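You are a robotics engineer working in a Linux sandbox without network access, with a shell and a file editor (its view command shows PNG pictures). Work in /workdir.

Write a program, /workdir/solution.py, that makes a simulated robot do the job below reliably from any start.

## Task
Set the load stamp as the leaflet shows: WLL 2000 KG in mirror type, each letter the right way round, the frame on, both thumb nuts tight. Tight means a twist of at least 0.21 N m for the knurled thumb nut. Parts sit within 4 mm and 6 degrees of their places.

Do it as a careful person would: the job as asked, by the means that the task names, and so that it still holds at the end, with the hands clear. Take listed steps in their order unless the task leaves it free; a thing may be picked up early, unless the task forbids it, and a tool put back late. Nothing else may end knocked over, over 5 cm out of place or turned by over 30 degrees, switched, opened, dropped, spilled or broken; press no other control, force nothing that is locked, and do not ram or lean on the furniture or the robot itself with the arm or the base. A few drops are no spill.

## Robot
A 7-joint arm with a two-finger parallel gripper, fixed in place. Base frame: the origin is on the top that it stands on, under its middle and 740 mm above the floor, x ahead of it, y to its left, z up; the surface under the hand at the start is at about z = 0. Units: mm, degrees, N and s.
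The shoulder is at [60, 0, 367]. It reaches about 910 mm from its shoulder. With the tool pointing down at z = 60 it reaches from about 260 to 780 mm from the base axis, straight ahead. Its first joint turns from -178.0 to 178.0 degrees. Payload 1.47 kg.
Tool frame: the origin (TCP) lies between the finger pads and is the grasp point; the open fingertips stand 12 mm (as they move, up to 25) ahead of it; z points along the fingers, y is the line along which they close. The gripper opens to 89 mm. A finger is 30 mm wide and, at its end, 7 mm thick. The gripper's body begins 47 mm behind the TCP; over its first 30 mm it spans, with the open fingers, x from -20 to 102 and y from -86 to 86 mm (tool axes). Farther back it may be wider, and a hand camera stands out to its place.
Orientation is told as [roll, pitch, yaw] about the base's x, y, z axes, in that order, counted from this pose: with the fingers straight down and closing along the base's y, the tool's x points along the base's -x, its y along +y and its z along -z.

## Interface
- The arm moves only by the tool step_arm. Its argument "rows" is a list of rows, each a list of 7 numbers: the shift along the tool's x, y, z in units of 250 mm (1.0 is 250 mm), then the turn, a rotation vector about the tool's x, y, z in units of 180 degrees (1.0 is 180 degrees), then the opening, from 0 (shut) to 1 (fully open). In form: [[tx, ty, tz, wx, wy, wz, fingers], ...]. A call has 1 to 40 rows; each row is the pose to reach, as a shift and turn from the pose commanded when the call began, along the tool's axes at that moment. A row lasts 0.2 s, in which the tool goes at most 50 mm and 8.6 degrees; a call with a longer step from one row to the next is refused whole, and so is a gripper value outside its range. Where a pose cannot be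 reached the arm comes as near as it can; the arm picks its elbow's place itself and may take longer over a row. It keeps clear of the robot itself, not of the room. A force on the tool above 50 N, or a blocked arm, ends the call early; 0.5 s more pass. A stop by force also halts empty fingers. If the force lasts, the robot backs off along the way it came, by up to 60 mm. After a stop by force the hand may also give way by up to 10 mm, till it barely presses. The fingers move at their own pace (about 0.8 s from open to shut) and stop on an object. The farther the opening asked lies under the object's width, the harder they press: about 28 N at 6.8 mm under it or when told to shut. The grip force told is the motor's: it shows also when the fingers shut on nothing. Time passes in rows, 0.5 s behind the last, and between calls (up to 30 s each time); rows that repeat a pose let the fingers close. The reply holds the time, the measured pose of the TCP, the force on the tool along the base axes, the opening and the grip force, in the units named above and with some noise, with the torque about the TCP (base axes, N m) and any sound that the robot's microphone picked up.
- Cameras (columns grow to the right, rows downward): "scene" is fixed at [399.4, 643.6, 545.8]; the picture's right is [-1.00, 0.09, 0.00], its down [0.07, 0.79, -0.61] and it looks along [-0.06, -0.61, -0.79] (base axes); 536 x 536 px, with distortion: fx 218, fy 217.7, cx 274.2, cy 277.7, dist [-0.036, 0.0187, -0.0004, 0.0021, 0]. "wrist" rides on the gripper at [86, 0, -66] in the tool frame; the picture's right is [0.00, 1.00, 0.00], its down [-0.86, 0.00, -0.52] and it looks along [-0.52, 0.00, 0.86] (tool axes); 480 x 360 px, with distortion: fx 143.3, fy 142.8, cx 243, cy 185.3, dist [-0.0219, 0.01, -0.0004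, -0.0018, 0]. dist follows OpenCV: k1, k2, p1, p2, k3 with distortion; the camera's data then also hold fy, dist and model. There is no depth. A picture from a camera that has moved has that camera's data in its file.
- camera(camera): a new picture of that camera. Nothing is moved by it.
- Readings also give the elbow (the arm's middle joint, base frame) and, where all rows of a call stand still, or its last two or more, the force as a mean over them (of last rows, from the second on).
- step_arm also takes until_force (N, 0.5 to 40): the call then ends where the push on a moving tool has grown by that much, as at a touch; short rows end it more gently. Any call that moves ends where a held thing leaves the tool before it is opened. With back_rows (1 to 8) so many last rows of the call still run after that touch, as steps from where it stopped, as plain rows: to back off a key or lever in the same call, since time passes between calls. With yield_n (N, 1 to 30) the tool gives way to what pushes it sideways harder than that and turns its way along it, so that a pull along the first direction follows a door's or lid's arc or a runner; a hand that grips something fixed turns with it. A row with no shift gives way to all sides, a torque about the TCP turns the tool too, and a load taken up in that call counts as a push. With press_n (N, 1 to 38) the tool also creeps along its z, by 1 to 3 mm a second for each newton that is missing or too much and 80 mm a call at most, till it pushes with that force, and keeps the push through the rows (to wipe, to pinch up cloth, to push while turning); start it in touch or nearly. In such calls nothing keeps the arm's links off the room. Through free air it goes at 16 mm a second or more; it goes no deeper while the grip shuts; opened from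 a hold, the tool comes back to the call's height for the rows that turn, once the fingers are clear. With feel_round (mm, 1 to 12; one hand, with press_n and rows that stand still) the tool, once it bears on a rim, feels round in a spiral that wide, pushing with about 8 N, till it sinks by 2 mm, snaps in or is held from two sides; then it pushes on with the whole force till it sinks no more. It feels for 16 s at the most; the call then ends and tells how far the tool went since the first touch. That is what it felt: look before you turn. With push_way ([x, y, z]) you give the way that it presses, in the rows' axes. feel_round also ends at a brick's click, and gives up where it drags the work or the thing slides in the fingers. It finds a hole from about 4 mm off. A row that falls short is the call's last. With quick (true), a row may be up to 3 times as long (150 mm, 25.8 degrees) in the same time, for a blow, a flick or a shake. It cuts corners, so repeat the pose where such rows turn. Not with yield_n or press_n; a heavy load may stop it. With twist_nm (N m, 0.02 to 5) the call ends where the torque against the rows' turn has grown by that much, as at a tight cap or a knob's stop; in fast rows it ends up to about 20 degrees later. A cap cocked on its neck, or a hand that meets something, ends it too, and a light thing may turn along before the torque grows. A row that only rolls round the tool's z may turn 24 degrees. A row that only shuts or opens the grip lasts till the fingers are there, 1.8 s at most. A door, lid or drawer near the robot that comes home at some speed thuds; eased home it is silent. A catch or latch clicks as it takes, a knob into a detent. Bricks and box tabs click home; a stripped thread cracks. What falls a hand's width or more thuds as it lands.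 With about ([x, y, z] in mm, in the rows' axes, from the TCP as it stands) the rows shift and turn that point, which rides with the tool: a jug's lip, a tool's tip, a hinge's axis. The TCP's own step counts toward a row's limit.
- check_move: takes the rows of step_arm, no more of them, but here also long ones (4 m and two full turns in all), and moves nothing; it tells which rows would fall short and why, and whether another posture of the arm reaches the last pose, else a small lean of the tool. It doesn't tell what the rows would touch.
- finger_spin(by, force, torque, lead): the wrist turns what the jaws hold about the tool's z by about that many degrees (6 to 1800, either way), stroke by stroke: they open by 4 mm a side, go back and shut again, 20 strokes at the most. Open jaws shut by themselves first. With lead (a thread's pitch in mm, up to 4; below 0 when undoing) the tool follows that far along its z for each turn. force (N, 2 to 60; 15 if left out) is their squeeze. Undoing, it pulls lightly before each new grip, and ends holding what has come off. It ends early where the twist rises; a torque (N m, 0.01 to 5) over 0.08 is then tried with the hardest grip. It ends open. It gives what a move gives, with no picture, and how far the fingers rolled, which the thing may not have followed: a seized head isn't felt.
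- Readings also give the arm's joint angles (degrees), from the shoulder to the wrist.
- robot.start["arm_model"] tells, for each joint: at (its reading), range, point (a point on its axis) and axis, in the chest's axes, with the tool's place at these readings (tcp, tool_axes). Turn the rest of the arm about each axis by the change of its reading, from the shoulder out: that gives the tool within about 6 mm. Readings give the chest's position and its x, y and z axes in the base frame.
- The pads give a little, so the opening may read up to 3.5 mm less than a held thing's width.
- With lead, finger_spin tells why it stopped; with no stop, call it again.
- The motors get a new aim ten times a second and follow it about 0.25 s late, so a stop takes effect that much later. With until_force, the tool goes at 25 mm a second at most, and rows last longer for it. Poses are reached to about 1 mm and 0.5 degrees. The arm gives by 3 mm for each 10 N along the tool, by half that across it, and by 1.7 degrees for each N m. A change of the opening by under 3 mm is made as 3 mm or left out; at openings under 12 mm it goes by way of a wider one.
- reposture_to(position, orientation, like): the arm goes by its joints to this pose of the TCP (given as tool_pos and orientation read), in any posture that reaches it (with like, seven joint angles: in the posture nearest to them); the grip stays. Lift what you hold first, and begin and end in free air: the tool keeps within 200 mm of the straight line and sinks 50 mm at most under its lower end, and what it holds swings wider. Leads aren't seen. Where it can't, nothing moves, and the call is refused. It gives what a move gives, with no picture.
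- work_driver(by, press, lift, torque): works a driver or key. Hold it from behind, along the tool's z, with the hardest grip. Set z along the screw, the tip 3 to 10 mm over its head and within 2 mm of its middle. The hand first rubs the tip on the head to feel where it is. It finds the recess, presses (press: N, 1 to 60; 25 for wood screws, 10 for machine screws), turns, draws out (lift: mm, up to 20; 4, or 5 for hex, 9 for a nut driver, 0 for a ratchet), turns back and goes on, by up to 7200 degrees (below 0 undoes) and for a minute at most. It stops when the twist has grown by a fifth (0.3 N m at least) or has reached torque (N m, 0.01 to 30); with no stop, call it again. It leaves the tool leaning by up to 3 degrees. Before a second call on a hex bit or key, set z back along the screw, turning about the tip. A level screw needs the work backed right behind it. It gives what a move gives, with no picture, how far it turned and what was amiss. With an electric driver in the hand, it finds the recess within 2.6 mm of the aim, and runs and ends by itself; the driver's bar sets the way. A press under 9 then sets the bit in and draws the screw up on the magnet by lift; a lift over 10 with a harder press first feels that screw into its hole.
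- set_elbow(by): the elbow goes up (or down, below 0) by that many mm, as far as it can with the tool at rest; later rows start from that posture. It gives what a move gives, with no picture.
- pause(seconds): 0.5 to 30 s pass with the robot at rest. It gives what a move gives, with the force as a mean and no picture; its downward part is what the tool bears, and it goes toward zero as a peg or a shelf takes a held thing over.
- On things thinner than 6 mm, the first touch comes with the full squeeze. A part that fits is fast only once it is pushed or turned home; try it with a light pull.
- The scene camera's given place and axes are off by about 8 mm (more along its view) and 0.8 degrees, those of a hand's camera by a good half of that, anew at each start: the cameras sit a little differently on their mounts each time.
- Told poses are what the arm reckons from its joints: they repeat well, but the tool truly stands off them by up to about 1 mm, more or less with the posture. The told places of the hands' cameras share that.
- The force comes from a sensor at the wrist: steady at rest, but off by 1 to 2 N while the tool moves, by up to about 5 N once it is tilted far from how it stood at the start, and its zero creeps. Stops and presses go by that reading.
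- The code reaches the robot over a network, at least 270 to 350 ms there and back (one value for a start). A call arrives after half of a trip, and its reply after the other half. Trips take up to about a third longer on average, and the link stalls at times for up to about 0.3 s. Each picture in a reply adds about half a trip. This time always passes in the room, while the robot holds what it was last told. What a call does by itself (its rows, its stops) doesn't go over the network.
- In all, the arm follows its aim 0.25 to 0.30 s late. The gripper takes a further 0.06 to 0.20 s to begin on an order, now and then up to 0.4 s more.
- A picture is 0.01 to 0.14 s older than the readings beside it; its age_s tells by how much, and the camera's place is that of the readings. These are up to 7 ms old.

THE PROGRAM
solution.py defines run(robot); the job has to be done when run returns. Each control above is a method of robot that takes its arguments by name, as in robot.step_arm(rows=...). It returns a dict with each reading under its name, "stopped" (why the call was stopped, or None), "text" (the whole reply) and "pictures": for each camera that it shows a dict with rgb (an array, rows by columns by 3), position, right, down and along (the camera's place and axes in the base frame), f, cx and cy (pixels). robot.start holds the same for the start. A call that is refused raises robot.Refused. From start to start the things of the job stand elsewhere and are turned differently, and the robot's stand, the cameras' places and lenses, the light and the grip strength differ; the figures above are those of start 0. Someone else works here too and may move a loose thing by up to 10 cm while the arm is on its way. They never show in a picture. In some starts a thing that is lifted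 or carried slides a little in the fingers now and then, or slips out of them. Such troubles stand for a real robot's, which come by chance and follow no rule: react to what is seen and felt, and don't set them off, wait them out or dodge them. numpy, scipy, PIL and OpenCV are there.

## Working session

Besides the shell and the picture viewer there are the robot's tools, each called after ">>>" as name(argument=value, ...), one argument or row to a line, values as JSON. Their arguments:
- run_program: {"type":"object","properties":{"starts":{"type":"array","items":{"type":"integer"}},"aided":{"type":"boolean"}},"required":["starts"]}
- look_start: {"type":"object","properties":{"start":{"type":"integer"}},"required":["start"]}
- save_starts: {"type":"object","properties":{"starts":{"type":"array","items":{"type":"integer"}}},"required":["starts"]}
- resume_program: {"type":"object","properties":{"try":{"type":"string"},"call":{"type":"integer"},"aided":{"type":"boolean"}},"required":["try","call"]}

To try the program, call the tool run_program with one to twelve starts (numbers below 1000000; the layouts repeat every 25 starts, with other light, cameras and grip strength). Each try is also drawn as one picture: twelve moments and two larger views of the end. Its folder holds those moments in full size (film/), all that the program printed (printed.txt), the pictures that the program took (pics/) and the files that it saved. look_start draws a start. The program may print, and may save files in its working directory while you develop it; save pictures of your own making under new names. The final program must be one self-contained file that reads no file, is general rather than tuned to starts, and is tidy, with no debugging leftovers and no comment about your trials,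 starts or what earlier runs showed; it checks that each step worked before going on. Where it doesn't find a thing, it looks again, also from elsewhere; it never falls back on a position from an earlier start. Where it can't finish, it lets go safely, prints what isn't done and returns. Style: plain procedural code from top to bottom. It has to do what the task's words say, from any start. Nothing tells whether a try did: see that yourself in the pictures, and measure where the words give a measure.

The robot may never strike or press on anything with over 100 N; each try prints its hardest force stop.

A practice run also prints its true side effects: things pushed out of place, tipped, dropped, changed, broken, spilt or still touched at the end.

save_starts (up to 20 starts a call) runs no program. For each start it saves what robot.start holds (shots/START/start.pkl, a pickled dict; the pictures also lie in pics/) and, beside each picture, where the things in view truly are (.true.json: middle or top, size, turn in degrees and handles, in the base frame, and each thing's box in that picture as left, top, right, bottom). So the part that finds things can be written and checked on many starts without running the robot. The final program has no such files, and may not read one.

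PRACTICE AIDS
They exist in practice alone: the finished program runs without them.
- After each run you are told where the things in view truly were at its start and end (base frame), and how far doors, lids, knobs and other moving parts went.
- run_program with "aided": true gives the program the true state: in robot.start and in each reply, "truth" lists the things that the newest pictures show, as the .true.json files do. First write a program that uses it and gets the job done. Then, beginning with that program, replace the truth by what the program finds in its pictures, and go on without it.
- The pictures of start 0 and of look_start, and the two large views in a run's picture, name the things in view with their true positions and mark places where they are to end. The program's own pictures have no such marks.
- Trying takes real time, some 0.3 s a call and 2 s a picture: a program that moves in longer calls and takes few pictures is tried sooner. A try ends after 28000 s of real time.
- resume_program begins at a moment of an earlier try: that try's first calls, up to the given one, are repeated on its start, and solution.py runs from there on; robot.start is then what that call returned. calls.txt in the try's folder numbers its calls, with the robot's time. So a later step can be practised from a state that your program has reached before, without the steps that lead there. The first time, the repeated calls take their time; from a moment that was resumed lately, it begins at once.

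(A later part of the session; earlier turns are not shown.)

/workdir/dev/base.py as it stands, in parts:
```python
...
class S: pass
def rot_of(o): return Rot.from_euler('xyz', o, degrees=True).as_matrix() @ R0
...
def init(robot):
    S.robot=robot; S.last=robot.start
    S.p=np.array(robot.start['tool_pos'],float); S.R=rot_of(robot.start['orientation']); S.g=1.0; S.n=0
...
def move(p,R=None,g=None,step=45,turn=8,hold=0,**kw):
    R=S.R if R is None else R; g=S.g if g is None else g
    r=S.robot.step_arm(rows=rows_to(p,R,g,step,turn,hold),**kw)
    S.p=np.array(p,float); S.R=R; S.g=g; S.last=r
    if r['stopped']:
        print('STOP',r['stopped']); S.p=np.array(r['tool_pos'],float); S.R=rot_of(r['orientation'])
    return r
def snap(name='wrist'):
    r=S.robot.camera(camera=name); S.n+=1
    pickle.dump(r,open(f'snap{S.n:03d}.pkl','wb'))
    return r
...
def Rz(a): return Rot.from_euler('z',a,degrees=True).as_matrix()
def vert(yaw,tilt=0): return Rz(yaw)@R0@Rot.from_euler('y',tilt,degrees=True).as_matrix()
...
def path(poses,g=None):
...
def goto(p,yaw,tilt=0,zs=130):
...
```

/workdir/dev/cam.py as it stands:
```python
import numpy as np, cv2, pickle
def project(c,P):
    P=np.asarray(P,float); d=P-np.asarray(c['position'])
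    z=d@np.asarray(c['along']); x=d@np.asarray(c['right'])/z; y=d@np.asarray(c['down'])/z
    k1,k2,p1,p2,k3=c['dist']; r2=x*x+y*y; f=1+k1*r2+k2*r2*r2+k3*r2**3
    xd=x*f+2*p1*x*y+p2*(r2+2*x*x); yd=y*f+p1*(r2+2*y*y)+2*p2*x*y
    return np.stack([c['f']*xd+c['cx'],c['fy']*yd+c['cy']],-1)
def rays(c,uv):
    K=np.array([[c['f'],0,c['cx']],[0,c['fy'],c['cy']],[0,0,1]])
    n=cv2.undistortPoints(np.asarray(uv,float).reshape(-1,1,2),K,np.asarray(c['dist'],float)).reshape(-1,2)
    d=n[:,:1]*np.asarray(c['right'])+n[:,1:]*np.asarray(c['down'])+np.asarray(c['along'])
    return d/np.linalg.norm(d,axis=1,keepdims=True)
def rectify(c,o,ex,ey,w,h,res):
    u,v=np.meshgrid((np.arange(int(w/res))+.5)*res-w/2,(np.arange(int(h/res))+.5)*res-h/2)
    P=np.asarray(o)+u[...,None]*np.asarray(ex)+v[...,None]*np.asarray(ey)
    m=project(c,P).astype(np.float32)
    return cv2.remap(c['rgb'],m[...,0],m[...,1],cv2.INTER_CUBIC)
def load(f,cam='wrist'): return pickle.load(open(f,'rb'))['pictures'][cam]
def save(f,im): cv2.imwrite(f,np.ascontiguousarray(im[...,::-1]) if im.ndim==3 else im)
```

View /workdir/tmp/a.png

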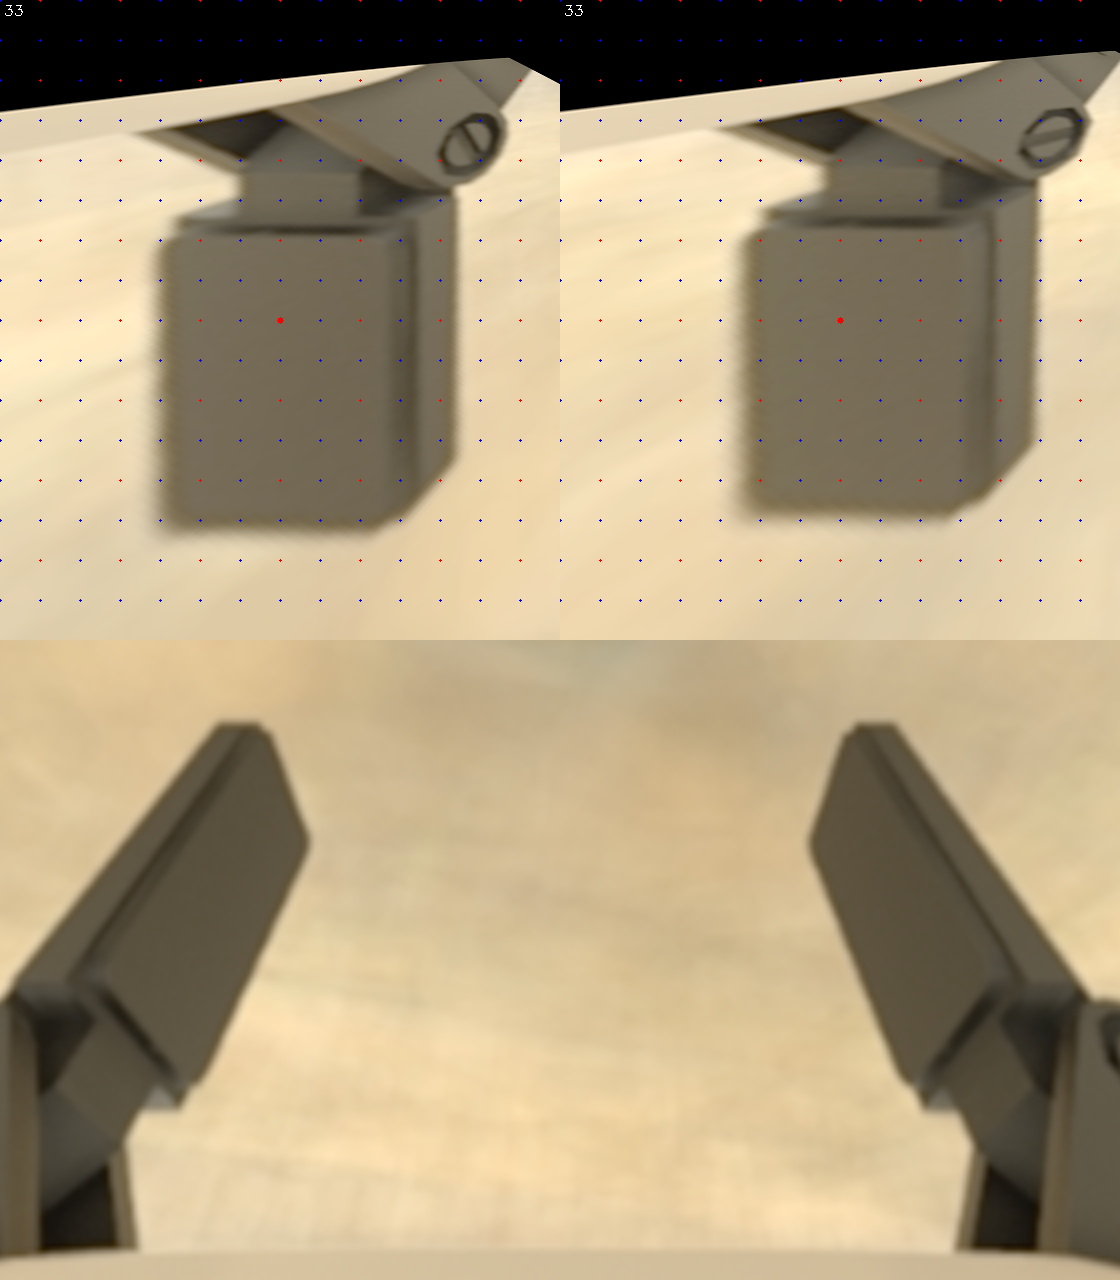

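>>> run_program(
  starts=[0],
)

```text
start 0: the program ran to its end; ended at 98 s after 67 calls; force stops 0; side effects: none; picture: runs/006_start0/film.png
truly, at the start (base frame, mm): letter w block middle [308.0, -47.0, 24.0], turned -43.0 degrees; letter l block middle [246.0, 255.0, 15.0], turned 84.0 degrees; letter l block middle [491.0, 278.0, 15.0], turned 84.0 degrees; blank block middle [237.0, 501.0, 20.0], turned -133.0 degrees; figure two block middle [53.0, 245.0, 15.0], turned 55.0 degrees; zero block middle [451.0, -19.0, 15.0], turned -161.0 degrees; zero block middle [259.0, 337.0, 15.0], turned 101.0 degrees; zero block middle [285.0, -102.0, 24.0], turned -51.0 degrees; kilogram block middle [259.0, 45.0, 24.0], turned 95.0 degrees; clamp frame middle [175.0, 276.0, 24.0], turned -88.0 degrees; knurled thumb nut middle [432.0, 393.0, 7.0], turned -65.0 degrees; knurled thumb nut middle [492.0, 180.0, 7.0], turned 51.0 degrees; figure four block middle [349.0, 502.0, 24.0], turned -78.0 degrees; type holder middle [373.0, 269.0, 22.0], turned -90.0 degrees; frame rest middle [175.0, 276.0, 11.0], turned -88.0 degrees; type board middle [290.0, 537.0, 11.0], turned -84.0 degrees
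truly, at the end (base frame, mm): letter w block middle [308.0, -47.0, 24.0], turned -43.0 degrees; letter l block middle [246.0, 255.0, 15.0], turned 84.0 degrees; letter l block middle [491.0, 278.0, 15.0], turned 84.0 degrees; blank block middle [237.0, 501.0, 20.0], turned -133.0 degrees; figure two block middle [53.0, 245.0, 15.0], turned 55.0 degrees; zero block middle [451.0, -19.0, 15.0], turned -161.0 degrees; zero block middle [259.0, 337.0, 15.0], turned 101.0 degrees; zero block middle [285.0, -102.0, 24.0], turned -51.0 degrees; kilogram block middle [259.0, 45.0, 24.0], turned 95.0 degrees; clamp frame middle [175.0, 276.0, 24.0], turned -88.0 degrees; knurled thumb nut middle [432.0, 393.0, 7.0], turned -65.0 degrees; knurled thumb nut middle [492.0, 180.0, 7.0], turned 51.0 degrees; type board middle [290.0, 537.0, 11.0], turned -84.0 degrees; frame rest middle [175.0, 276.0, 11.0], turned -88.0 degrees; figure four block middle [349.0, 502.0, 24.0], turned -78.0 degrees; type holder middle [373.0, 269.0, 22.0], turned -90.0 degrees
-0.2, -0.1, -82.8] F [0.2, -0.2, 0.0] [0.03, 0.03, 0.0] o 22.1 None
STOP stopped in row 5: the force on the tool changed by as much as was asked; the commanded pose now lies on the row's line, as far along as the tool got
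  touch 76.8 [-0.6, 519.8, 25.3] [-0.2, -0.1, -82.8] F [-0.1, 0.0, 0.2] [-0.01, -0.02, 0.01] o 22.1 stopped in row 5: the force on the tool changed by as much as was asked; the commanded pose now lies on the row's line, as far along as the tool got
  pause 78.2 [-0.6, 519.8, 25.3] [-0.2, 0.0, -82.8] F [0.0, -0.1, 0.1] [0.02, 0.0, 0.01] o 22.1 None
  +1mm 79.6 [-0.6, 519.9, 25.2] [-0.1, 0.0, -82.8] F [0.2, -1.1, 2.7] [0.01, -0.01, -0.01] o 22.1 None
open 12 83.3 [0.2, 519.8, 32.1] [-0.2, 0.0, -82.8] F [0.4, -0.2, 0.0] [0.03, 0.06, 0.0] o 12.0 None
STOP stopped in row 5: the force on the tool changed by as much as was asked; the commanded pose now lies on the row's line, as far along as the tool got
  touch 85.2 [0.1, 520.5, 25.4] [-0.2, 0.0, -82.8] F [0.0, -0.5, 0.5] [0.04, 0.0, 0.0] o 12.0 stopped in row 5: the force on the tool changed by as much as was asked; the commanded pose now lies on the row's line, as far along as the tool got
  pause 86.6 [0.1, 520.5, 25.4] [-0.2, 0.0, -82.8] F [-0.1, 0.0, 0.1] [0.02, -0.01, 0.0] o 12.0 None
  +1mm 88.1 [0.1, 520.5, 25.4] [-0.1, 0.0, -82.8] F [0.2, -1.2, 2.4] [0.03, 0.0, 0.0] o 12.0 None
open 0 91.8 [0.2, 519.6, 32.1] [-0.2, 0.0, -82.8] F [-0.1, -0.2, -0.1] [0.02, -0.02, 0.0] o 0.0 None
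STOP stopped in row 6: the force on the tool changed by as much as was asked; the commanded pose now lies on the row's line, as far along as the tool got
  touch 93.9 [0.1, 519.7, 24.4] [-0.2, 0.0, -82.8] F [0.0, -0.3, -0.1] [0.01, 0.0, 0.02] o 0.0 stopped in row 6: the force on the tool changed by as much as was asked; the commanded pose now lies on the row's line, as far along as the tool got
  pause 95.3 [0.1, 519.7, 24.4] [-0.2, 0.0, -82.8] F [0.0, -0.2, -0.2] [0.03, -0.01, 0.02] o 0.0 None
  +1mm 96.7 [0.1, 519.7, 24.4] [-0.1, 0.0, -82.8] F [0.0, -1.0, 2.2] [0.0, -0.02, 0.01] o 0.0 None
t: 96.7
tool_pos: [0.1, 519.7, 24.4]
orientation: [-0.1, 0.0, -82.8]
wrist_force: [0.0, -1.0, 2.2]
mean force: [0.14, -1.16, 2.17]
torque: [0.0, -0.02, 0.01]
opening: 0.0
grip_force: 23.3
joint angles: [94.1, 41.8, 2.2, 113.6, -3.2, 24.7, 1.5]
elbow: [40.7, 234.0, 549.9]
joints allow a turn about the tool's z of: [70.0, -210.0]
chest position: [0.0, -0.0, 367.2]
chest axes: [[1.0, 0.0, 0.0], [0.0, 1.0, 0.0], [0.0, 0.0, 1.0]]
```

```bash
cd /workdir; grep -v "^STOP" runs/006_start0/printed.txt | sed 's/stopped in row.*//' | grep -v -e "^chest" -e "^t:" -e "^wrist_f" -e "^torque" -e "^opening" -e "^grip_f" -e "^elbow" -e pause | cut -c1-170 | head -58
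```

```text
 3.2 [-0.2, 519.6, 120.4] [-0.1, 0.3, -83.1] F [-0.2, 0.0, 0.1] [-0.01, -0.03, 0.01] o 88.8 None
tool_pos: [-0.2, 519.6, 120.4]
orientation: [-0.1, 0.3, -83.1]
joint angles: [95.7, 28.1, 0.9, 116.5, -0.5, 35.2, 0.0]
 4.7 [-0.5, 519.8, 120.3] [0.0, 0.0, -82.8] F [-0.3, 0.0, 0.4] [0.0, -0.05, 0.0] o 88.8 None
tool_pos: [-0.5, 519.8, 120.3]
orientation: [0.0, 0.0, -82.8]
joint angles: [74.6, 30.6, 22.8, 115.6, -18.9, 37.3, 12.4]
 6.2 [0.2, 520.5, 120.5] [0.1, -0.2, -82.9] F [-0.1, 0.3, -0.4] [-0.05, -0.02, 0.01] o 88.8 None
[96.1, 28.4, 0.5, 115.7, -0.7, 36.1, 0.0]
 8.1 [-0.2, 520.1, 120.0] [0.2, -0.3, -82.8] F [0.1, 0.3, -0.5] [-0.05, 0.0, 0.01] o 88.8 None
[2.0e-01 5.2e+02 1.2e+02] 9.4 [-0.1, 520.1, 120.0] [0.2, -0.3, -82.8] F [0.2, 0.3, -0.2] [-0.05, 0.02, 0.0] o 88.8 None
[4.0e-01 5.2e+02 1.2e+02] 10.6 [-0.2, 520.1, 120.0] [0.2, -0.3, -82.8] F [0.0, 0.4, -0.5] [-0.07, -0.01, 0.01] o 88.8 None
[  0.6 520.  120. ] 11.9 [0.7, 519.9, 120.0] [0.2, -0.3, -82.8] F [-0.1, 0.3, -0.3] [-0.05, -0.02, 0.0] o 88.8 None
[  0.8 520.  120. ] 13.2 [0.6, 519.9, 120.0] [0.2, -0.3, -82.8] F [0.2, 0.2, -0.3] [-0.04, 0.03, 0.0] o 88.8 None
[  1.3 520.  120. ] 14.4 [0.7, 519.9, 120.0] [0.2, -0.3, -82.8] F [0.1, 0.2, -0.4] [-0.04, 0.01, 0.0] o 88.8 None
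[  1.1 520.  120. ] 15.7 [0.6, 519.9, 120.0] [0.2, -0.3, -82.8] F [0.2, 0.2, -0.5] [-0.03, 0.02, 0.01] o 88.8 None
[  0.9 520.  120. ] 17.0 [0.6, 519.9, 120.0] [0.2, -0.3, -82.8] F [0.1, -0.1, -0.3] [0.01, 0.01, 0.01] o 88.8 None
[4.0e-01 5.2e+02 1.2e+02] 18.2 [0.6, 519.9, 120.0] [0.2, -0.3, -82.8] F [0.1, 0.1, -0.3] [-0.01, 0.01, 0.0] o 88.8 None
[4.0e-01 5.2e+02 1.2e+02] 19.5 [0.7, 519.9, 120.0] [0.2, -0.3, -82.8] F [0.2, 0.3, -0.2] [-0.05, 0.03, 0.0] o 88.8 None
[4.0e-01 5.2e+02 1.2e+02] 20.8 [0.6, 519.9, 120.0] [0.2, -0.3, -82.8] F [-0.1, 0.2, -0.4] [-0.03, -0.01, 0.0] o 88.8 None
0.1 22.2 [0.7, 519.9, 120.0] [0.2, -0.3, -82.8] F [-0.2, 0.0, -0.1] [0.01, -0.03, 0.01] o 88.8 None
0.1 23.5 [0.7, 519.9, 120.0] [0.2, -0.3, -82.8] F [0.0, 0.1, -0.4] [-0.03, 0.0, 0.0] o 88.8 None
0.2 24.8 [0.6, 519.9, 120.0] [0.2, -0.3, -82.8] F [0.0, 0.2, -0.3] [-0.03, -0.01, 0.0] o 88.8 None
-0.1 26.0 [0.6, 519.9, 120.0] [0.2, -0.3, -82.8] F [0.1, 0.0, -0.3] [-0.01, 0.01, 0.0] o 88.8 None
-0.2 27.3 [0.6, 519.9, 120.0] [0.2, -0.3, -82.8] F [0.0, -0.1, -0.3] [0.01, -0.01, 0.0] o 88.8 None
open 89 29.4 [0.2, 520.1, 31.9] [-0.2, -0.1, -82.8] F [-0.2, -0.1, 0.2] [0.02, -0.04, 0.0] o 88.8 None
  touch 32.6 [0.6, 520.3, 12.6] [-0.1, -0.1, -82.8] F [0.5, -0.4, 0.5] [0.01, 0.04, -0.01] o 88.8 
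  +1mm 35.5 [0.5, 520.4, 12.5] [0.0, 0.0, -82.9] F [0.4, -0.8, 2.2] [0.06, -0.02, -0.03] o 88.8 None
open 70 39.4 [-0.5, 519.2, 32.0] [-0.2, -0.1, -82.8] F [0.1, -0.4, 0.2] [0.06, 0.02, -0.01] o 70.1 None
  touch 42.1 [-0.7, 519.6, 18.6] [-0.1, -0.1, -82.8] F [-0.2, 0.1, 0.4] [-0.06, -0.01, 0.0] o 70.1 
  +1mm 44.9 [-0.7, 519.8, 18.5] [0.0, 0.0, -82.9] F [-0.2, -0.5, 2.3] [0.01, -0.06, -0.02] o 70.1 None
open 55 48.8 [-0.1, 520.3, 32.2] [-0.2, -0.1, -82.8] F [0.1, -0.2, 0.1] [0.03, 0.02, 0.0] o 54.7 None
  touch 51.1 [-0.2, 520.4, 22.2] [-0.1, -0.1, -82.8] F [0.0, -0.4, 0.2] [0.01, 0.0, 0.0] o 54.7 
  +1mm 54.0 [-0.3, 520.5, 22.1] [0.0, 0.0, -82.9] F [-0.1, -0.8, 2.4] [0.02, -0.07, -0.03] o 55.2 None
open 46 57.6 [0.2, 519.6, 31.8] [-0.2, -0.1, -82.8] F [0.0, -0.2, -0.3] [0.04, 0.0, 0.0] o 46.1 None
  touch 59.7 [0.1, 519.6, 23.6] [-0.1, -0.1, -82.8] F [-0.1, 0.1, 0.2] [-0.05, -0.01, 0.0] o 46.1 
  +1mm 62.5 [0.0, 519.7, 23.6] [-0.1, 0.0, -82.9] F [-0.1, -0.7, 2.5] [0.0, -0.07, -0.02] o 46.1 None
open 30 66.4 [0.2, 520.4, 32.2] [-0.2, -0.1, -82.8] F [-0.1, 0.0, -0.4] [0.01, -0.01, 0.0] o 30.1 None
  touch 68.4 [0.4, 520.1, 25.0] [-0.1, -0.1, -82.8] F [0.2, -0.6, 1.0] [0.03, 0.01, -0.01] o 30.1 
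  +1mm 71.2 [0.3, 520.1, 25.0] [-0.1, 0.0, -82.9] F [0.1, -1.3, 2.8] [0.05, -0.04, -0.02] o 30.1 None
open 22 74.9 [-0.8, 519.9, 31.6] [-0.2, -0.1, -82.8] F [0.2, -0.2, 0.0] [0.03, 0.03, 0.0] o 22.1 None
  touch 76.8 [-0.6, 519.8, 25.3] [-0.2, -0.1, -82.8] F [-0.1, 0.0, 0.2] [-0.01, -0.02, 0.01] o 22.1 
  +1mm 79.6 [-0.6, 519.9, 25.2] [-0.1, 0.0, -82.8] F [0.2, -1.1, 2.7] [0.01, -0.01, -0.01] o 22.1 None
open 12 83.3 [0.2, 519.8, 32.1] [-0.2, 0.0, -82.8] F [0.4, -0.2, 0.0] [0.03, 0.06, 0.0] o 12.0 None
  touch 85.2 [0.1, 520.5, 25.4] [-0.2, 0.0, -82.8] F [0.0, -0.5, 0.5] [0.04, 0.0, 0.0] o 12.0 
  +1mm 88.1 [0.1, 520.5, 25.4] [-0.1, 0.0, -82.8] F [0.2, -1.2, 2.4] [0.03, 0.0, 0.0] o 12.0 None
open 0 91.8 [0.2, 519.6, 32.1] [-0.2, 0.0, -82.8] F [-0.1, -0.2, -0.1] [0.02, -0.02, 0.0] o 0.0 None
  touch 93.9 [0.1, 519.7, 24.4] [-0.2, 0.0, -82.8] F [0.0, -0.3, -0.1] [0.01, 0.0, 0.02] o 0.0 
  +1mm 96.7 [0.1, 519.7, 24.4] [-0.1, 0.0, -82.8] F [0.0, -1.0, 2.2] [0.0, -0.02, 0.01] o 0.0 None
tool_pos: [0.1, 519.7, 24.4]
orientation: [-0.1, 0.0, -82.8]
mean force: [0.14, -1.16, 2.17]
joint angles: [94.1, 41.8, 2.2, 113.6, -3.2, 24.7, 1.5]
joints allow a turn about the tool's z of: [70.0, -210.0]
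```

```bash
cd /workdir
cat dev/base.py > solution.py; cat >> solution.py <<'E'
def err(r): return (np.array(r['tool_pos'])-S.p).round(1).tolist(), Rot.from_matrix(rot_of(r['orientation'])@S.R.T).as_rotvec(degrees=True).round(1).tolist()
def run(robot):
    init(robot)
    P=np.array([0,520.,120])
    r=robot.reposture_to(position=list(P),orientation=[0,0,-83.],like=[96,10,0,130,0,40,0])
    S.p=P; S.R=vert(-83)
    def seq(name,ds,**kw):
        print(name)
        for d in ds:
            r=move(S.p+d[:3],Rz(d[3])@S.R if len(d)>3 else None,**kw); print('   ',d,*err(r))
    seq('updown',[[0,0,-10],[0,0,10]]*4,hold=1)
    seq('down2',[[0,0,-2]]*10,hold=1)
    seq('x1',[[1,0,0]]*5+[[-1,0,0]]*5,hold=1)
    seq('x.3 z1',[[.3,0,-1],[.3,0,1]]*4,hold=1)
    seq('yaw',[[0,0,-1,.2],[0,0,1,.2]]*4,hold=1)
    seq('slow',[[0,0,-4],[0,0,4]]*3,step=0.5,hold=1)
    seq('uf',[[0,0,-4],[0,0,4]]*3,step=1,until_force=5)
    seq('x.1',[[.15,0,0]]*12)
    for o in (80,70,80,70): r=move(S.p,g=o/89,hold=2); print('grip',*err(r))
E
```

```text
(no output)
```

>>> run_program(
  starts=[0],
  aided=true,
)

```text
start 0: the program ran to its end; ended at 106 s after 73 calls; force stops 0; side effects: none; picture: runs/007_start0/film.png
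truly, at the start (base frame, mm): letter w block middle [308.0, -47.0, 24.0], turned -43.0 degrees; letter l block middle [246.0, 255.0, 15.0], turned 84.0 degrees; letter l block middle [491.0, 278.0, 15.0], turned 84.0 degrees; blank block middle [237.0, 501.0, 20.0], turned -133.0 degrees; figure two block middle [53.0, 245.0, 15.0], turned 55.0 degrees; zero block middle [451.0, -19.0, 15.0], turned -161.0 degrees; zero block middle [259.0, 337.0, 15.0], turned 101.0 degrees; zero block middle [285.0, -102.0, 24.0], turned -51.0 degrees; kilogram block middle [259.0, 45.0, 24.0], turned 95.0 degrees; clamp frame middle [175.0, 276.0, 24.0], turned -88.0 degrees; knurled thumb nut middle [432.0, 393.0, 7.0], turned -65.0 degrees; knurled thumb nut middle [492.0, 180.0, 7.0], turned 51.0 degrees; figure four block middle [349.0, 502.0, 24.0], turned -78.0 degrees; type holder middle [373.0, 269.0, 22.0], turned -90.0 degrees; frame rest middle [175.0, 276.0, 11.0], turned -88.0 degrees; type board middle [290.0, 537.0, 11.0], turned -84.0 degrees
truly, at the end (base frame, mm): letter w block middle [308.0, -47.0, 24.0], turned -43.0 degrees; letter l block middle [246.0, 255.0, 15.0], turned 84.0 degrees; letter l block middle [491.0, 278.0, 15.0], turned 84.0 degrees; blank block middle [237.0, 501.0, 20.0], turned -133.0 degrees; figure two block middle [53.0, 245.0, 15.0], turned 55.0 degrees; zero block middle [451.0, -19.0, 15.0], turned -161.0 degrees; zero block middle [259.0, 337.0, 15.0], turned 101.0 degrees; zero block middle [285.0, -102.0, 24.0], turned -51.0 degrees; kilogram block middle [259.0, 45.0, 24.0], turned 95.0 degrees; clamp frame middle [175.0, 276.0, 24.0], turned -88.0 degrees; knurled thumb nut middle [432.0, 393.0, 7.0], turned -65.0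 degrees; knurled thumb nut middle [492.0, 180.0, 7.0], turned 51.0 degrees; type board middle [290.0, 537.0, 11.0], turned -84.0 degrees; frame rest middle [175.0, 276.0, 11.0], turned -88.0 degrees; figure four block middle [349.0, 502.0, 24.0], turned -78.0 degrees; type holder middle [373.0, 269.0, 22.0], turned -90.0 degrees
, 0] [0.3, 0.6, -0.1] [0.3, 0.2, 0.0]
    [-1, 0, 0] [0.1, 0.7, -0.3] [0.3, 0.2, 0.0]
    [-1, 0, 0] [0.2, -0.6, -0.2] [0.3, 0.2, 0.0]
    [-1, 0, 0] [-0.1, -0.1, -0.3] [0.3, 0.2, 0.0]
    [-1, 0, 0] [0.0, -0.3, -0.4] [0.3, 0.2, 0.0]
    [-1, 0, 0] [0.2, -0.2, -0.3] [0.3, 0.2, 0.0]
x.3 z1
    [0.3, 0, -1] [-0.1, -0.2, 0.7] [0.3, 0.2, 0.0]
    [0.3, 0, 1] [-0.4, -0.2, -0.3] [0.3, 0.2, 0.0]
    [0.3, 0, -1] [0.4, -0.4, 0.5] [0.3, 0.2, 0.0]
    [0.3, 0, 1] [0.1, -0.4, -0.5] [0.3, 0.2, 0.0]
    [0.3, 0, -1] [-0.3, -0.4, 0.5] [0.3, 0.2, 0.0]
    [0.3, 0, 1] [-0.6, -0.4, -0.5] [0.3, 0.2, 0.0]
    [0.3, 0, -1] [0.1, 0.4, 0.5] [0.3, 0.2, 0.0]
    [0.3, 0, 1] [-0.2, 0.4, -0.5] [0.3, 0.2, 0.0]
yaw
    [0, 0, -1, 0.2] [-0.2, 0.4, 0.5] [0.3, 0.2, -0.2]
    [0, 0, 1, 0.2] [-0.2, 0.4, -0.6] [0.3, 0.2, 0.1]
    [0, 0, -1, 0.2] [-0.2, 0.4, 0.4] [0.3, 0.2, -0.1]
    [0, 0, 1, 0.2] [-0.1, 0.4, -0.6] [0.3, 0.2, -0.3]
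    [0, 0, -1, 0.2] [-0.2, 0.3, 0.4] [0.3, 0.2, 0.0]
    [0, 0, 1, 0.2] [-0.1, 0.3, -0.6] [0.3, 0.2, -0.2]
    [0, 0, -1, 0.2] [-0.1, 0.3, 0.3] [0.3, 0.2, 0.1]
    [0, 0, 1, 0.2] [-0.1, 0.5, 0.1] [0.3, 0.2, -0.1]
slow
    [0, 0, -4] [-0.2, 0.7, 0.0] [0.3, 0.2, -0.1]
    [0, 0, 4] [0.0, 0.2, 0.2] [0.2, 0.2, -0.1]
    [0, 0, -4] [0.0, 0.2, 0.2] [0.3, 0.1, -0.1]
    [0, 0, 4] [0.0, 0.1, 0.0] [0.2, 0.2, -0.1]
    [0, 0, -4] [0.0, 0.4, -0.5] [0.3, 0.1, -0.1]
    [0, 0, 4] [0.2, 0.2, -0.4] [0.3, 0.2, -0.1]
uf
    [0, 0, -4] [0.3, 0.6, 0.2] [0.3, 0.2, -0.1]
    [0, 0, 4] [0.0, 0.1, -0.7] [0.2, 0.2, -0.1]
    [0, 0, -4] [0.2, 0.5, 0.1] [0.3, 0.2, -0.1]
    [0, 0, 4] [0.2, 0.2, 0.3] [0.3, 0.2, -0.1]
    [0, 0, -4] [0.2, 0.5, -0.4] [0.3, 0.2, -0.1]
    [0, 0, 4] [0.0, -0.2, 0.1] [0.3, 0.2, -0.1]
x.1
    [0.15, 0, 0] [-0.1, -0.2, 0.0] [0.3, 0.2, -0.1]
    [0.15, 0, 0] [-0.3, -0.2, 0.0] [0.3, 0.2, -0.1]
    [0.15, 0, 0] [-0.4, -0.1, 0.1] [0.3, 0.2, -0.1]
    [0.15, 0, 0] [-0.6, -0.1, 0.1] [0.3, 0.2, -0.1]
    [0.15, 0, 0] [-0.7, -0.2, 0.0] [0.3, 0.2, -0.1]
    [0.15, 0, 0] [-0.9, -0.1, 0.1] [0.3, 0.2, -0.1]
    [0.15, 0, 0] [-1.0, -0.1, 0.1] [0.3, 0.2, -0.1]
    [0.15, 0, 0] [-0.2, 0.0, -0.3] [0.3, 0.1, -0.1]
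    [0.15, 0, 0] [-0.4, -0.1, -0.2] [0.3, 0.2, -0.1]
    [0.15, 0, 0] [-0.6, -0.1, -0.2] [0.3, 0.2, -0.1]
    [0.15, 0, 0] [-0.7, -0.1, -0.2] [0.3, 0.2, -0.1]
    [0.15, 0, 0] [-0.9, 0.0, -0.2] [0.3, 0.2, -0.1]
grip [-0.9, 0.4, -0.2] [0.3, 0.2, -0.1]
grip [-0.9, 0.3, -0.3] [0.3, 0.2, -0.1]
grip [-0.8, 0.3, -0.3] [0.3, 0.2, -0.1]
grip [-0.8, 0.3, -0.4] [0.2, 0.2, -0.1]
```

```bash
cd /workdir; head -42 runs/007_start0/printed.txt
```

```text
updown
    [0, 0, -10] [-0.0, -0.2, 0.3] [0.3, 0.2, 0.0]
    [0, 0, 10] [-0.0, -0.7, -0.4] [0.3, 0.2, 0.0]
    [0, 0, -10] [0.0, 0.0, -0.1] [0.3, 0.2, 0.0]
    [0, 0, 10] [0.2, -0.4, -0.2] [0.3, 0.2, 0.0]
    [0, 0, -10] [-0.0, 0.0, 0.0] [0.3, 0.2, 0.0]
    [0, 0, 10] [0.2, -0.7, 0.0] [0.3, 0.2, 0.0]
    [0, 0, -10] [0.0, -0.1, -0.1] [0.3, 0.2, 0.0]
    [0, 0, 10] [0.3, -0.2, 0.4] [0.3, 0.2, 0.0]
down2
    [0, 0, -2] [-0.1, 0.0, 0.2] [0.3, 0.2, 0.0]
    [0, 0, -2] [-0.1, 0.1, 0.1] [0.3, 0.2, 0.0]
    [0, 0, -2] [-0.2, 0.0, 0.1] [0.3, 0.2, 0.0]
    [0, 0, -2] [0.2, -0.1, 0.0] [0.3, 0.2, 0.0]
    [0, 0, -2] [0.3, 0.0, 0.2] [0.3, 0.2, 0.0]
    [0, 0, -2] [-0.0, -0.1, 0.2] [0.3, 0.2, 0.0]
    [0, 0, -2] [0.1, 0.0, 0.1] [0.3, 0.2, 0.0]
    [0, 0, -2] [0.1, 0.0, 0.0] [0.3, 0.2, 0.0]
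    [0, 0, -2] [0.1, 0.1, -0.1] [0.3, 0.2, 0.0]
    [0, 0, -2] [0.1, 0.0, 0.1] [0.3, 0.2, 0.0]
x1
    [1, 0, 0] [0.1, 0.0, 0.0] [0.3, 0.2, 0.0]
    [1, 0, 0] [0.0, -0.3, 0.0] [0.3, 0.2, 0.0]
    [1, 0, 0] [0.1, -0.6, -0.2] [0.3, 0.2, 0.0]
    [1, 0, 0] [0.1, -0.4, -0.2] [0.3, 0.2, 0.0]
    [1, 0, 0] [0.3, 0.6, -0.1] [0.3, 0.2, 0.0]
    [-1, 0, 0] [0.1, 0.7, -0.3] [0.3, 0.2, 0.0]
    [-1, 0, 0] [0.2, -0.6, -0.2] [0.3, 0.2, 0.0]
    [-1, 0, 0] [-0.1, -0.1, -0.3] [0.3, 0.2, 0.0]
    [-1, 0, 0] [0.0, -0.3, -0.4] [0.3, 0.2, 0.0]
    [-1, 0, 0] [0.2, -0.2, -0.3] [0.3, 0.2, 0.0]
x.3 z1
    [0.3, 0, -1] [-0.1, -0.2, 0.7] [0.3, 0.2, 0.0]
    [0.3, 0, 1] [-0.4, -0.2, -0.3] [0.3, 0.2, 0.0]
    [0.3, 0, -1] [0.4, -0.4, 0.5] [0.3, 0.2, 0.0]
    [0.3, 0, 1] [0.1, -0.4, -0.5] [0.3, 0.2, 0.0]
    [0.3, 0, -1] [-0.3, -0.4, 0.5] [0.3, 0.2, 0.0]
    [0.3, 0, 1] [-0.6, -0.4, -0.5] [0.3, 0.2, 0.0]
    [0.3, 0, -1] [0.1, 0.4, 0.5] [0.3, 0.2, 0.0]
    [0.3, 0, 1] [-0.2, 0.4, -0.5] [0.3, 0.2, 0.0]
yaw
    [0, 0, -1, 0.2] [-0.2, 0.4, 0.5] [0.3, 0.2, -0.2]
```

```bash
cd /workdir; cat dev/base.py > solution.py; cat >> solution.py <<'E'
def err(r): return (np.array(r['tool_pos'])-S.p).round(2).tolist()
def run(robot):
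    init(robot)
    P=np.array([0,520.,120])
    r=robot.reposture_to(position=list(P),orientation=[0,0,-60.],like=[96,10,0,130,0,40,0])
    S.p=P; S.R=vert(-60)
    last=np.array(r['tool_pos'])
    for d in ([.2,0,0],[0,.2,0],[0,0,.2]):
        print('dir',d)
        for k in range(30):
            r=move(S.p+d); p=np.array(r['tool_pos'])
            if np.abs(p-last).max()>0.17: print(k,p,'jump',(p-last).round(1),'tool',(S.R.T@(p-last)).round(1),'err',err(r),r['joint angles'][:4])
            last=p
    print('rot')
    lo=r['orientation']
    for k in range(12):
        r=move(S.p,Rot.from_euler('x',0.15,degrees=True).as_matrix()@S.R); print(r['orientation'],err(r),end=' | ')
E
```

```text
(no output)
```

>>> run_program(
  starts=[0],
  aided=true,
)

```text
start 0: the program ran to its end; ended at 113 s after 103 calls; force stops 0; side effects: none; picture: runs/008_start0/film.png
truly, at the start (base frame, mm): letter w block middle [308.0, -47.0, 24.0], turned -43.0 degrees; letter l block middle [246.0, 255.0, 15.0], turned 84.0 degrees; letter l block middle [491.0, 278.0, 15.0], turned 84.0 degrees; blank block middle [237.0, 501.0, 20.0], turned -133.0 degrees; figure two block middle [53.0, 245.0, 15.0], turned 55.0 degrees; zero block middle [451.0, -19.0, 15.0], turned -161.0 degrees; zero block middle [259.0, 337.0, 15.0], turned 101.0 degrees; zero block middle [285.0, -102.0, 24.0], turned -51.0 degrees; kilogram block middle [259.0, 45.0, 24.0], turned 95.0 degrees; clamp frame middle [175.0, 276.0, 24.0], turned -88.0 degrees; knurled thumb nut middle [432.0, 393.0, 7.0], turned -65.0 degrees; knurled thumb nut middle [492.0, 180.0, 7.0], turned 51.0 degrees; figure four block middle [349.0, 502.0, 24.0], turned -78.0 degrees; type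 holder middle [373.0, 269.0, 22.0], turned -90.0 degrees; frame rest middle [175.0, 276.0, 11.0], turned -88.0 degrees; type board middle [290.0, 537.0, 11.0], turned -84.0 degrees
truly, at the end (base frame, mm): letter w block middle [308.0, -47.0, 24.0], turned -43.0 degrees; letter l block middle [246.0, 255.0, 15.0], turned 84.0 degrees; letter l block middle [491.0, 278.0, 15.0], turned 84.0 degrees; blank block middle [237.0, 501.0, 20.0], turned -133.0 degrees; figure two block middle [53.0, 245.0, 15.0], turned 55.0 degrees; zero block middle [451.0, -19.0, 15.0], turned -161.0 degrees; zero block middle [259.0, 337.0, 15.0], turned 101.0 degrees; zero block middle [285.0, -102.0, 24.0], turned -51.0 degrees; kilogram block middle [259.0, 45.0, 24.0], turned 95.0 degrees; clamp frame middle [175.0, 276.0, 24.0], turned -88.0 degrees; knurled thumb nut middle [432.0, 393.0, 7.0], turned -65.0 degrees; knurled thumb nut middle [492.0, 180.0, 7.0], turned 51.0 degrees; type board middle [290.0, 537.0, 11.0], turned -84.0 degrees; frame rest middle [175.0, 276.0, 11.0], turned -88.0 degrees; figure four block middle [349.0, 502.0, 24.0], turned -78.0 degrees; type holder middle [373.0, 269.0, 22.0], turned -90.0 degrees
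rr [0.6, 0.4, 0.0] [87.5, 28.7, 8.9, 115.9]
19 [  4.9 520.5 120.2] jump [1.2 0.1 0.2] tool [-0.5  1.1 -0.2] err [0.9, 0.5, 0.2] [87.4, 28.7, 8.9, 116.0]
24 [  5.9 520.4 119.9] jump [ 1.1 -0.1 -0.4] tool [-0.6  0.9  0.4] err [0.9, 0.4, -0.1] [87.3, 28.6, 8.9, 116.0]
28 [  6.9 520.2 119.8] jump [ 1.1 -0.2 -0.1] tool [-0.7  0.9  0.1] err [1.1, 0.2, -0.2] [87.2, 28.6, 8.9, 116.1]
dir [0, 0.2, 0]
1 [  6.9 521.4 120. ] jump [0.1 1.2 0.1] tool [ 1.   0.7 -0.1] err [0.9, 1.0, 0.0] [87.2, 28.8, 8.9, 115.8]
6 [  7.2 522.1 120. ] jump [0.3 0.8 0.1] tool [ 0.5  0.7 -0.1] err [1.2, 0.7, 0.0] [87.2, 28.9, 8.9, 115.6]
10 [  7.1 523.2 119.8] jump [-0.1  1.1 -0.2] tool [1.  0.5 0.2] err [1.1, 1.0, -0.2] [87.2, 29.0, 8.9, 115.3]
14 [  6.8 524.  119.9] jump [-0.3  0.8  0.2] tool [ 0.8  0.1 -0.2] err [0.8, 1.0, -0.1] [87.2, 29.1, 8.8, 115.2]
15 [  6.2 524.4 119.8] jump [-0.6  0.4 -0.1] tool [ 0.6 -0.3  0.1] err [0.2, 1.2, -0.2] [87.3, 29.2, 8.9, 115.0]
19 [  6.3 525.3 119.7] jump [ 0.1  0.9 -0.1] tool [0.7 0.5 0.1] err [0.3, 1.3, -0.3] [87.3, 29.4, 8.9, 114.8]
24 [  6.4 526.2 119.7] jump [0.2 0.9 0. ] tool [0.7 0.6 0. ] err [0.4, 1.2, -0.3] [87.3, 29.5, 8.9, 114.6]
28 [  6.4 527.3 119.5] jump [ 0.1  1.1 -0.2] tool [0.9 0.6 0.2] err [0.4, 1.5, -0.5] [87.3, 29.7, 8.8, 114.3]
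dir [0, 0, 0.2]
1 [  6.4 527.3 120.6] jump [0.  0.1 1.2] tool [ 0.1  0.  -1.2] err [0.4, 1.3, 0.2] [87.2, 29.5, 8.9, 114.3]
5 [  6.5 527.1 121.7] jump [ 0.1 -0.2  1.1] tool [-0.2 -0.  -1.1] err [0.5, 1.1, 0.5] [87.2, 29.4, 8.9, 114.3]
10 [  6.4 527.2 122.8] jump [-0.1  0.1  1.2] tool [ 0.1 -0.  -1.2] err [0.4, 1.2, 0.6] [87.2, 29.3, 8.9, 114.3]
15 [  6.3 527.1 123.4] jump [-0.1 -0.1  0.7] tool [-0.  -0.1 -0.7] err [0.3, 1.1, 0.2] [87.2, 29.2, 9.0, 114.3]
20 [  6.5 527.2 124.4] jump [0.2 0.1 1.1] tool [-0.   0.2 -1.1] err [0.5, 1.2, 0.2] [87.1, 29.0, 9.0, 114.3]
25 [  6.3 527.1 125.5] jump [-0.2 -0.1  1.1] tool [ 0.  -0.2 -1.1] err [0.3, 1.1, 0.3] [87.1, 28.9, 9.0, 114.3]
29 [  6.5 527.2 126.4] jump [0.2 0.1 1. ] tool [-0.   0.2 -1. ] err [0.5, 1.2, 0.4] [87.1, 28.8, 9.1, 114.3]
rot
[0.0, -0.1, -59.9] [0.5, 1.1, 0.3] | [0.2, 0.3, -59.9] [0.6, 1.0, 0.2] | [0.2, 0.3, -59.9] [0.5, 1.0, 0.3] | [0.2, 0.3, -59.9] [0.5, 1.0, 0.3] | [0.6, 0.8, -59.9] [0.5, 1.3, 0.5] | [0.5, 0.7, -59.9] [0.5, 0.9, 0.2] | [0.5, 0.7, -59.9] [0.5, 0.9, 0.2] | [0.5, 0.7, -59.9] [0.5, 0.9, 0.2] | [0.8, 1.1, -59.8] [0.5, 0.7, 0.2] | [0.8, 1.1, -59.8] [0.5, 0.8, 0.2] | [0.8, 1.1, -59.8] [0.5, 0.8, 0.2] | [1.1, 1.6, -59.8] [0.5, 0.7, 0.2] |
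```

```bash
cd /workdir
cat > dev/truth.py <<'E'
import json,numpy as np
def things(i):
    th={}
    for c in ('scene','wrist'):
        for t in json.load(open(f'/workdir/shots/{i%25}/pics/000_{c}.true.json'))['things']: th[(t['name'],tuple(t['centre']))]=t
    return list(th.values())
E
python3 - <<'E'
import sys; sys.path.insert(0,'dev')
from truth import *
import collections
D=collections.defaultdict(list)
for i in range(25):
    T=things(i); H=[t for t in T if t['name']=='type holder'][0]; a=np.radians(H['yaw']); u=np.array([np.cos(a),np.sin(a)]); v=np.array([-u[1],u[0]]); c=np.array(H['centre'][:2])-48.3*v
    def rel(p): d=np.array(p[:2])-c; return d@u,d@v
    D['robot'].append((*rel([60,0]),H['yaw']))
    for t in T:
        n=t['name']; k=n if 'block' not in n or 'four' in n or ' t ' in n else 'block'
        p=rel(t['centre'])
        if k=='type board': k+=str(p[0]>0)
        D[k].append((*p,(t['yaw']-H['yaw']+180)%360-180))
        if k in('block','knurled thumb nut','clamp frame'):
            r=np.hypot(t['centre'][0]-60,t['centre'][1]); 
            if r<215 or r>715: print(i,n,t['centre'],t['yaw'],t['tilt'],int(r),end=' | ')
print()
for k,v in D.items(): v=np.array(v); print(k,len(v),v.min(0).round(),v.max(0).round())
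print(np.array(D['robot']).round().astype(int).tolist())
E
cat dev/base.py > solution.py; cat >> solution.py <<'E'
def run(robot):
    init(robot)
    for yaw,g in ((-90,1),(180,1),(180,0.25),(-90,0.25)):
        goto([390,390,270],yaw); move(S.p,g=g,hold=4); print(S.last['tool_pos'],S.last['orientation']); snap('scene')
E
```

```text
0 kilogram block [259.0, 45.0, 24.0] 95.0 0 204 | 1 zero block [183.0, -20.0, 15.0] 110.0 0 124 | 3 letter l block [425.0, 715.0, 15.0] 37.0 0 802 | 3 zero block [219.0, -70.0, 15.0] 107.0 0 173 | 3 zero block [172.0, 751.0, 15.0] 100.0 0 759 | 4 letter l block [468.0, 684.0, 8.0] -179.0 90 796 | 4 zero block [402.0, 663.0, 24.0] 23.0 0 746 | 5 letter l block [226.0, -81.0, 24.0] 84.0 0 184 | 5 zero block [187.0, -102.0, 24.0] -138.0 0 162 | 6 figure two block [315.0, 751.0, 15.0] 160.0 0 793 | 6 zero block [465.0, 622.0, 24.0] 9.0 0 742 | 7 letter l block [724.0, -454.0, 24.0] 94.0 0 804 | 7 zero block [762.0, -413.0, 24.0] -96.0 0 814 | 7 zero block [152.0, -77.0, 15.0] 154.0 0 119 | 8 blank block [811.0, 173.0, 11.0] 86.0 0 770 | 8 clamp frame [264.0, 43.0, 24.0] -148.0 0 208 | 9 letter w block [199.0, -156.0, 24.0] 137.0 0 208 | 9 figure two block [653.0, 421.0, 20.0] -2.0 22 727 | 9 zero block [790.0, 345.0, 10.0] -149.0 90 807 | 10 letter w block [218.0, -73.0, 24.0] 44.0 0 174 | 11 blank block [764.0, 250.0, 11.0] 170.0 0 747 | 11 figure two block [765.0, 184.0, 24.0] -132.0 0 728 | 11 zero block [109.0, -184.0, 10.0] 24.0 90 190 | 12 letter l block [208.0, -99.0, 15.0] 85.0 0 178 | 13 letter w block [251.0, 16.0, 24.0] -115.0 0 191 | 13 letter l block [224.0, 706.0, 24.0] -89.0 0 724 | 13 figure two block [343.0, 773.0, 15.0] 177.0 0 823 | 13 zero block [232.0, 115.0, 24.0] -26.0 0 206 | 14 zero block [814.0, -335.0, 15.0] 87.0 0 825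 | 16 figure two block [766.0, -255.0, 15.0] 109.0 0 750 | 17 letter w block [727.0, -263.0, 24.0] -107.0 0 716 | 17 kilogram block [848.0, -217.0, 16.0] -13.0 90 817 | 17 knurled thumb nut [243.0, -37.0, 7.0] -158.0 0 186 | 18 blank block [452.0, 612.0, 20.0] 14.0 0 726 | 18 figure two block [386.0, 681.0, 24.0] -160.0 0 755 | 18 zero block [272.0, -33.0, 24.0] -125.0 0 214 | 19 letter l block [340.0, 767.0, 15.0] -41.0 0 816 | 19 letter l block [230.0, 7.0, 24.0] 34.0 0 170 | 19 zero block [202.0, -41.0, 15.0] -37.0 0 147 | 20 blank block [392.0, 724.0, 6.0] -50.0 90 796 | 20 zero block [210.0, -58.0, 24.0] 7.0 0 160 | 21 letter w block [234.0, 90.0, 24.0] 86.0 0 195 | 23 letter w block [791.0, 202.0, 24.0] 159.0 0 758 | 23 figure two block [166.0, 138.0, 15.0] 46.0 0 174 | 24 blank block [620.0, 495.0, 11.0] -96.0 0 747 | 24 zero block [247.0, -98.0, 15.0] 112.0 0 211 | 
robot 25 [-355. -285. -138.] [464. 248. 132.]
block 225 [-449. -272. -179.] [435. 246. 178.]
clamp frame 25 [ -98. -210.  -20.] [  73. -130.   25.]
knurled thumb nut 50 [-196.  -71. -179.] [152. 172. 178.]
figure four block 11 [-283.   -9.   -1.] [-230.  119.   19.]
type holder 25 [-0. 48.  0.] [ 0. 48.  0.]
frame rest 13 [ -98. -210.  -20.] [  48. -150.   13.]
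type boardFalse 10 [-311.  -60.  -10.] [-268.   71.   12.]
leaflet 12 [-31. 292.  -1.] [ 73. 311.   0.]
type boardTrue 9 [256. -48.  -7.] [318.  67.   5.]
letter t block 7 [294.   1. -13.] [363. 111.  -1.]
[[269, -265, -90], [268, -241, -86], [303, -194, -133], [359, -127, -92], [353, -267, -84], [240, -190, -134], [359, -255, -93], [373, 248, 128], [250, -285, -136], [325, -202, -138], [301, -197, -129], [286, -211, -136], [327, -245, -96], [372, -205, -91], [-355, -163, -42], [201, -270, -136], [390, 234, 132], [-328, 225, 6], [324, -270, -95], [361, -221, -95], [333, -272, -94], [354, -181, -92], [228, -277, -136], [-330, -285, -5], [464, -259, -130]]
```

>>> run_program(
  starts=[0],
  aided=true,
)

```text
start 0: the program ran to its end; ended at 22 s after 12 calls; force stops 0; side effects: none; picture: runs/009_start0/film.png
truly, at the start (base frame, mm): letter w block middle [308.0, -47.0, 24.0], turned -43.0 degrees; letter l block middle [246.0, 255.0, 15.0], turned 84.0 degrees; letter l block middle [491.0, 278.0, 15.0], turned 84.0 degrees; blank block middle [237.0, 501.0, 20.0], turned -133.0 degrees; figure two block middle [53.0, 245.0, 15.0], turned 55.0 degrees; zero block middle [451.0, -19.0, 15.0], turned -161.0 degrees; zero block middle [259.0, 337.0, 15.0], turned 101.0 degrees; zero block middle [285.0, -102.0, 24.0], turned -51.0 degrees; kilogram block middle [259.0, 45.0, 24.0], turned 95.0 degrees; clamp frame middle [175.0, 276.0, 24.0], turned -88.0 degrees; knurled thumb nut middle [432.0, 393.0, 7.0], turned -65.0 degrees; knurled thumb nut middle [492.0, 180.0, 7.0], turned 51.0 degrees; figure four block middle [349.0, 502.0, 24.0], turned -78.0 degrees; type holder middle [373.0, 269.0, 22.0], turned -90.0 degrees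; frame rest middle [175.0, 276.0, 11.0], turned -88.0 degrees; type board middle [290.0, 537.0, 11.0], turned -84.0 degrees
truly, at the end (base frame, mm): letter w block middle [308.0, -47.0, 24.0], turned -43.0 degrees; letter l block middle [246.0, 255.0, 15.0], turned 84.0 degrees; letter l block middle [491.0, 278.0, 15.0], turned 84.0 degrees; blank block middle [237.0, 501.0, 20.0], turned -133.0 degrees; figure two block middle [53.0, 245.0, 15.0], turned 55.0 degrees; zero block middle [259.0, 337.0, 15.0], turned 101.0 degrees; zero block middle [285.0, -102.0, 24.0], turned -51.0 degrees; clamp frame middle [175.0, 276.0, 24.0], turned -88.0 degrees; knurled thumb nut middle [432.0, 393.0, 7.0], turned -65.0 degrees; knurled thumb nut middle [492.0, 180.0, 7.0], turned 51.0 degrees; figure four block middle [349.0, 502.0, 24.0], turned -78.0 degrees; type holder middle [373.0, 269.0, 22.0], turned -90.0 degrees; type board middle [290.0, 537.0, 11.0], turned -84.0 degrees; leaflet middle [632.0, 279.0, 133.0], turned -91.0 degrees; frame rest middle [175.0, 276.0, 11.0], turned -88.0 degrees
[390.5, 389.9, 270.2] [-0.1, 0.0, -90.1]
[390.5, 389.7, 269.9] [0.0, -0.1, 179.9]
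[390.5, 389.7, 269.8] [0.0, -0.1, 179.9]
[389.9, 390.2, 270.1] [0.1, -0.1, -90.1]
```

```bash
cd /workdir; python3 - <<'E'
import sys; sys.path.insert(0,'dev')
from cam import *
t=[]
for n in (1,2,3,4):
    c=load(f'runs/009_start0/snap{n:03d}.pkl','scene')
    a=rectify(c,(390,390,390),(-1,0,0),(0,0,-1),300,340,0.65).astype(float)
    im=np.clip((a/200)**0.6*255,0,255).astype(np.uint8); H,W=im.shape[:2]
    for x in range(-140,141,20):
        for z in range(-40,290,20): cv2.circle(im,(int(W/2+x/.65),int(H/2+(120-z)/.65)),3 if x==0 and z==0 else 1,(255,0,0) if x%100 and z%100 else (0,255,0),-1)
    t.append(im)
save('tmp/a.png',np.hstack(t))
E
```

```text
(no output)
```

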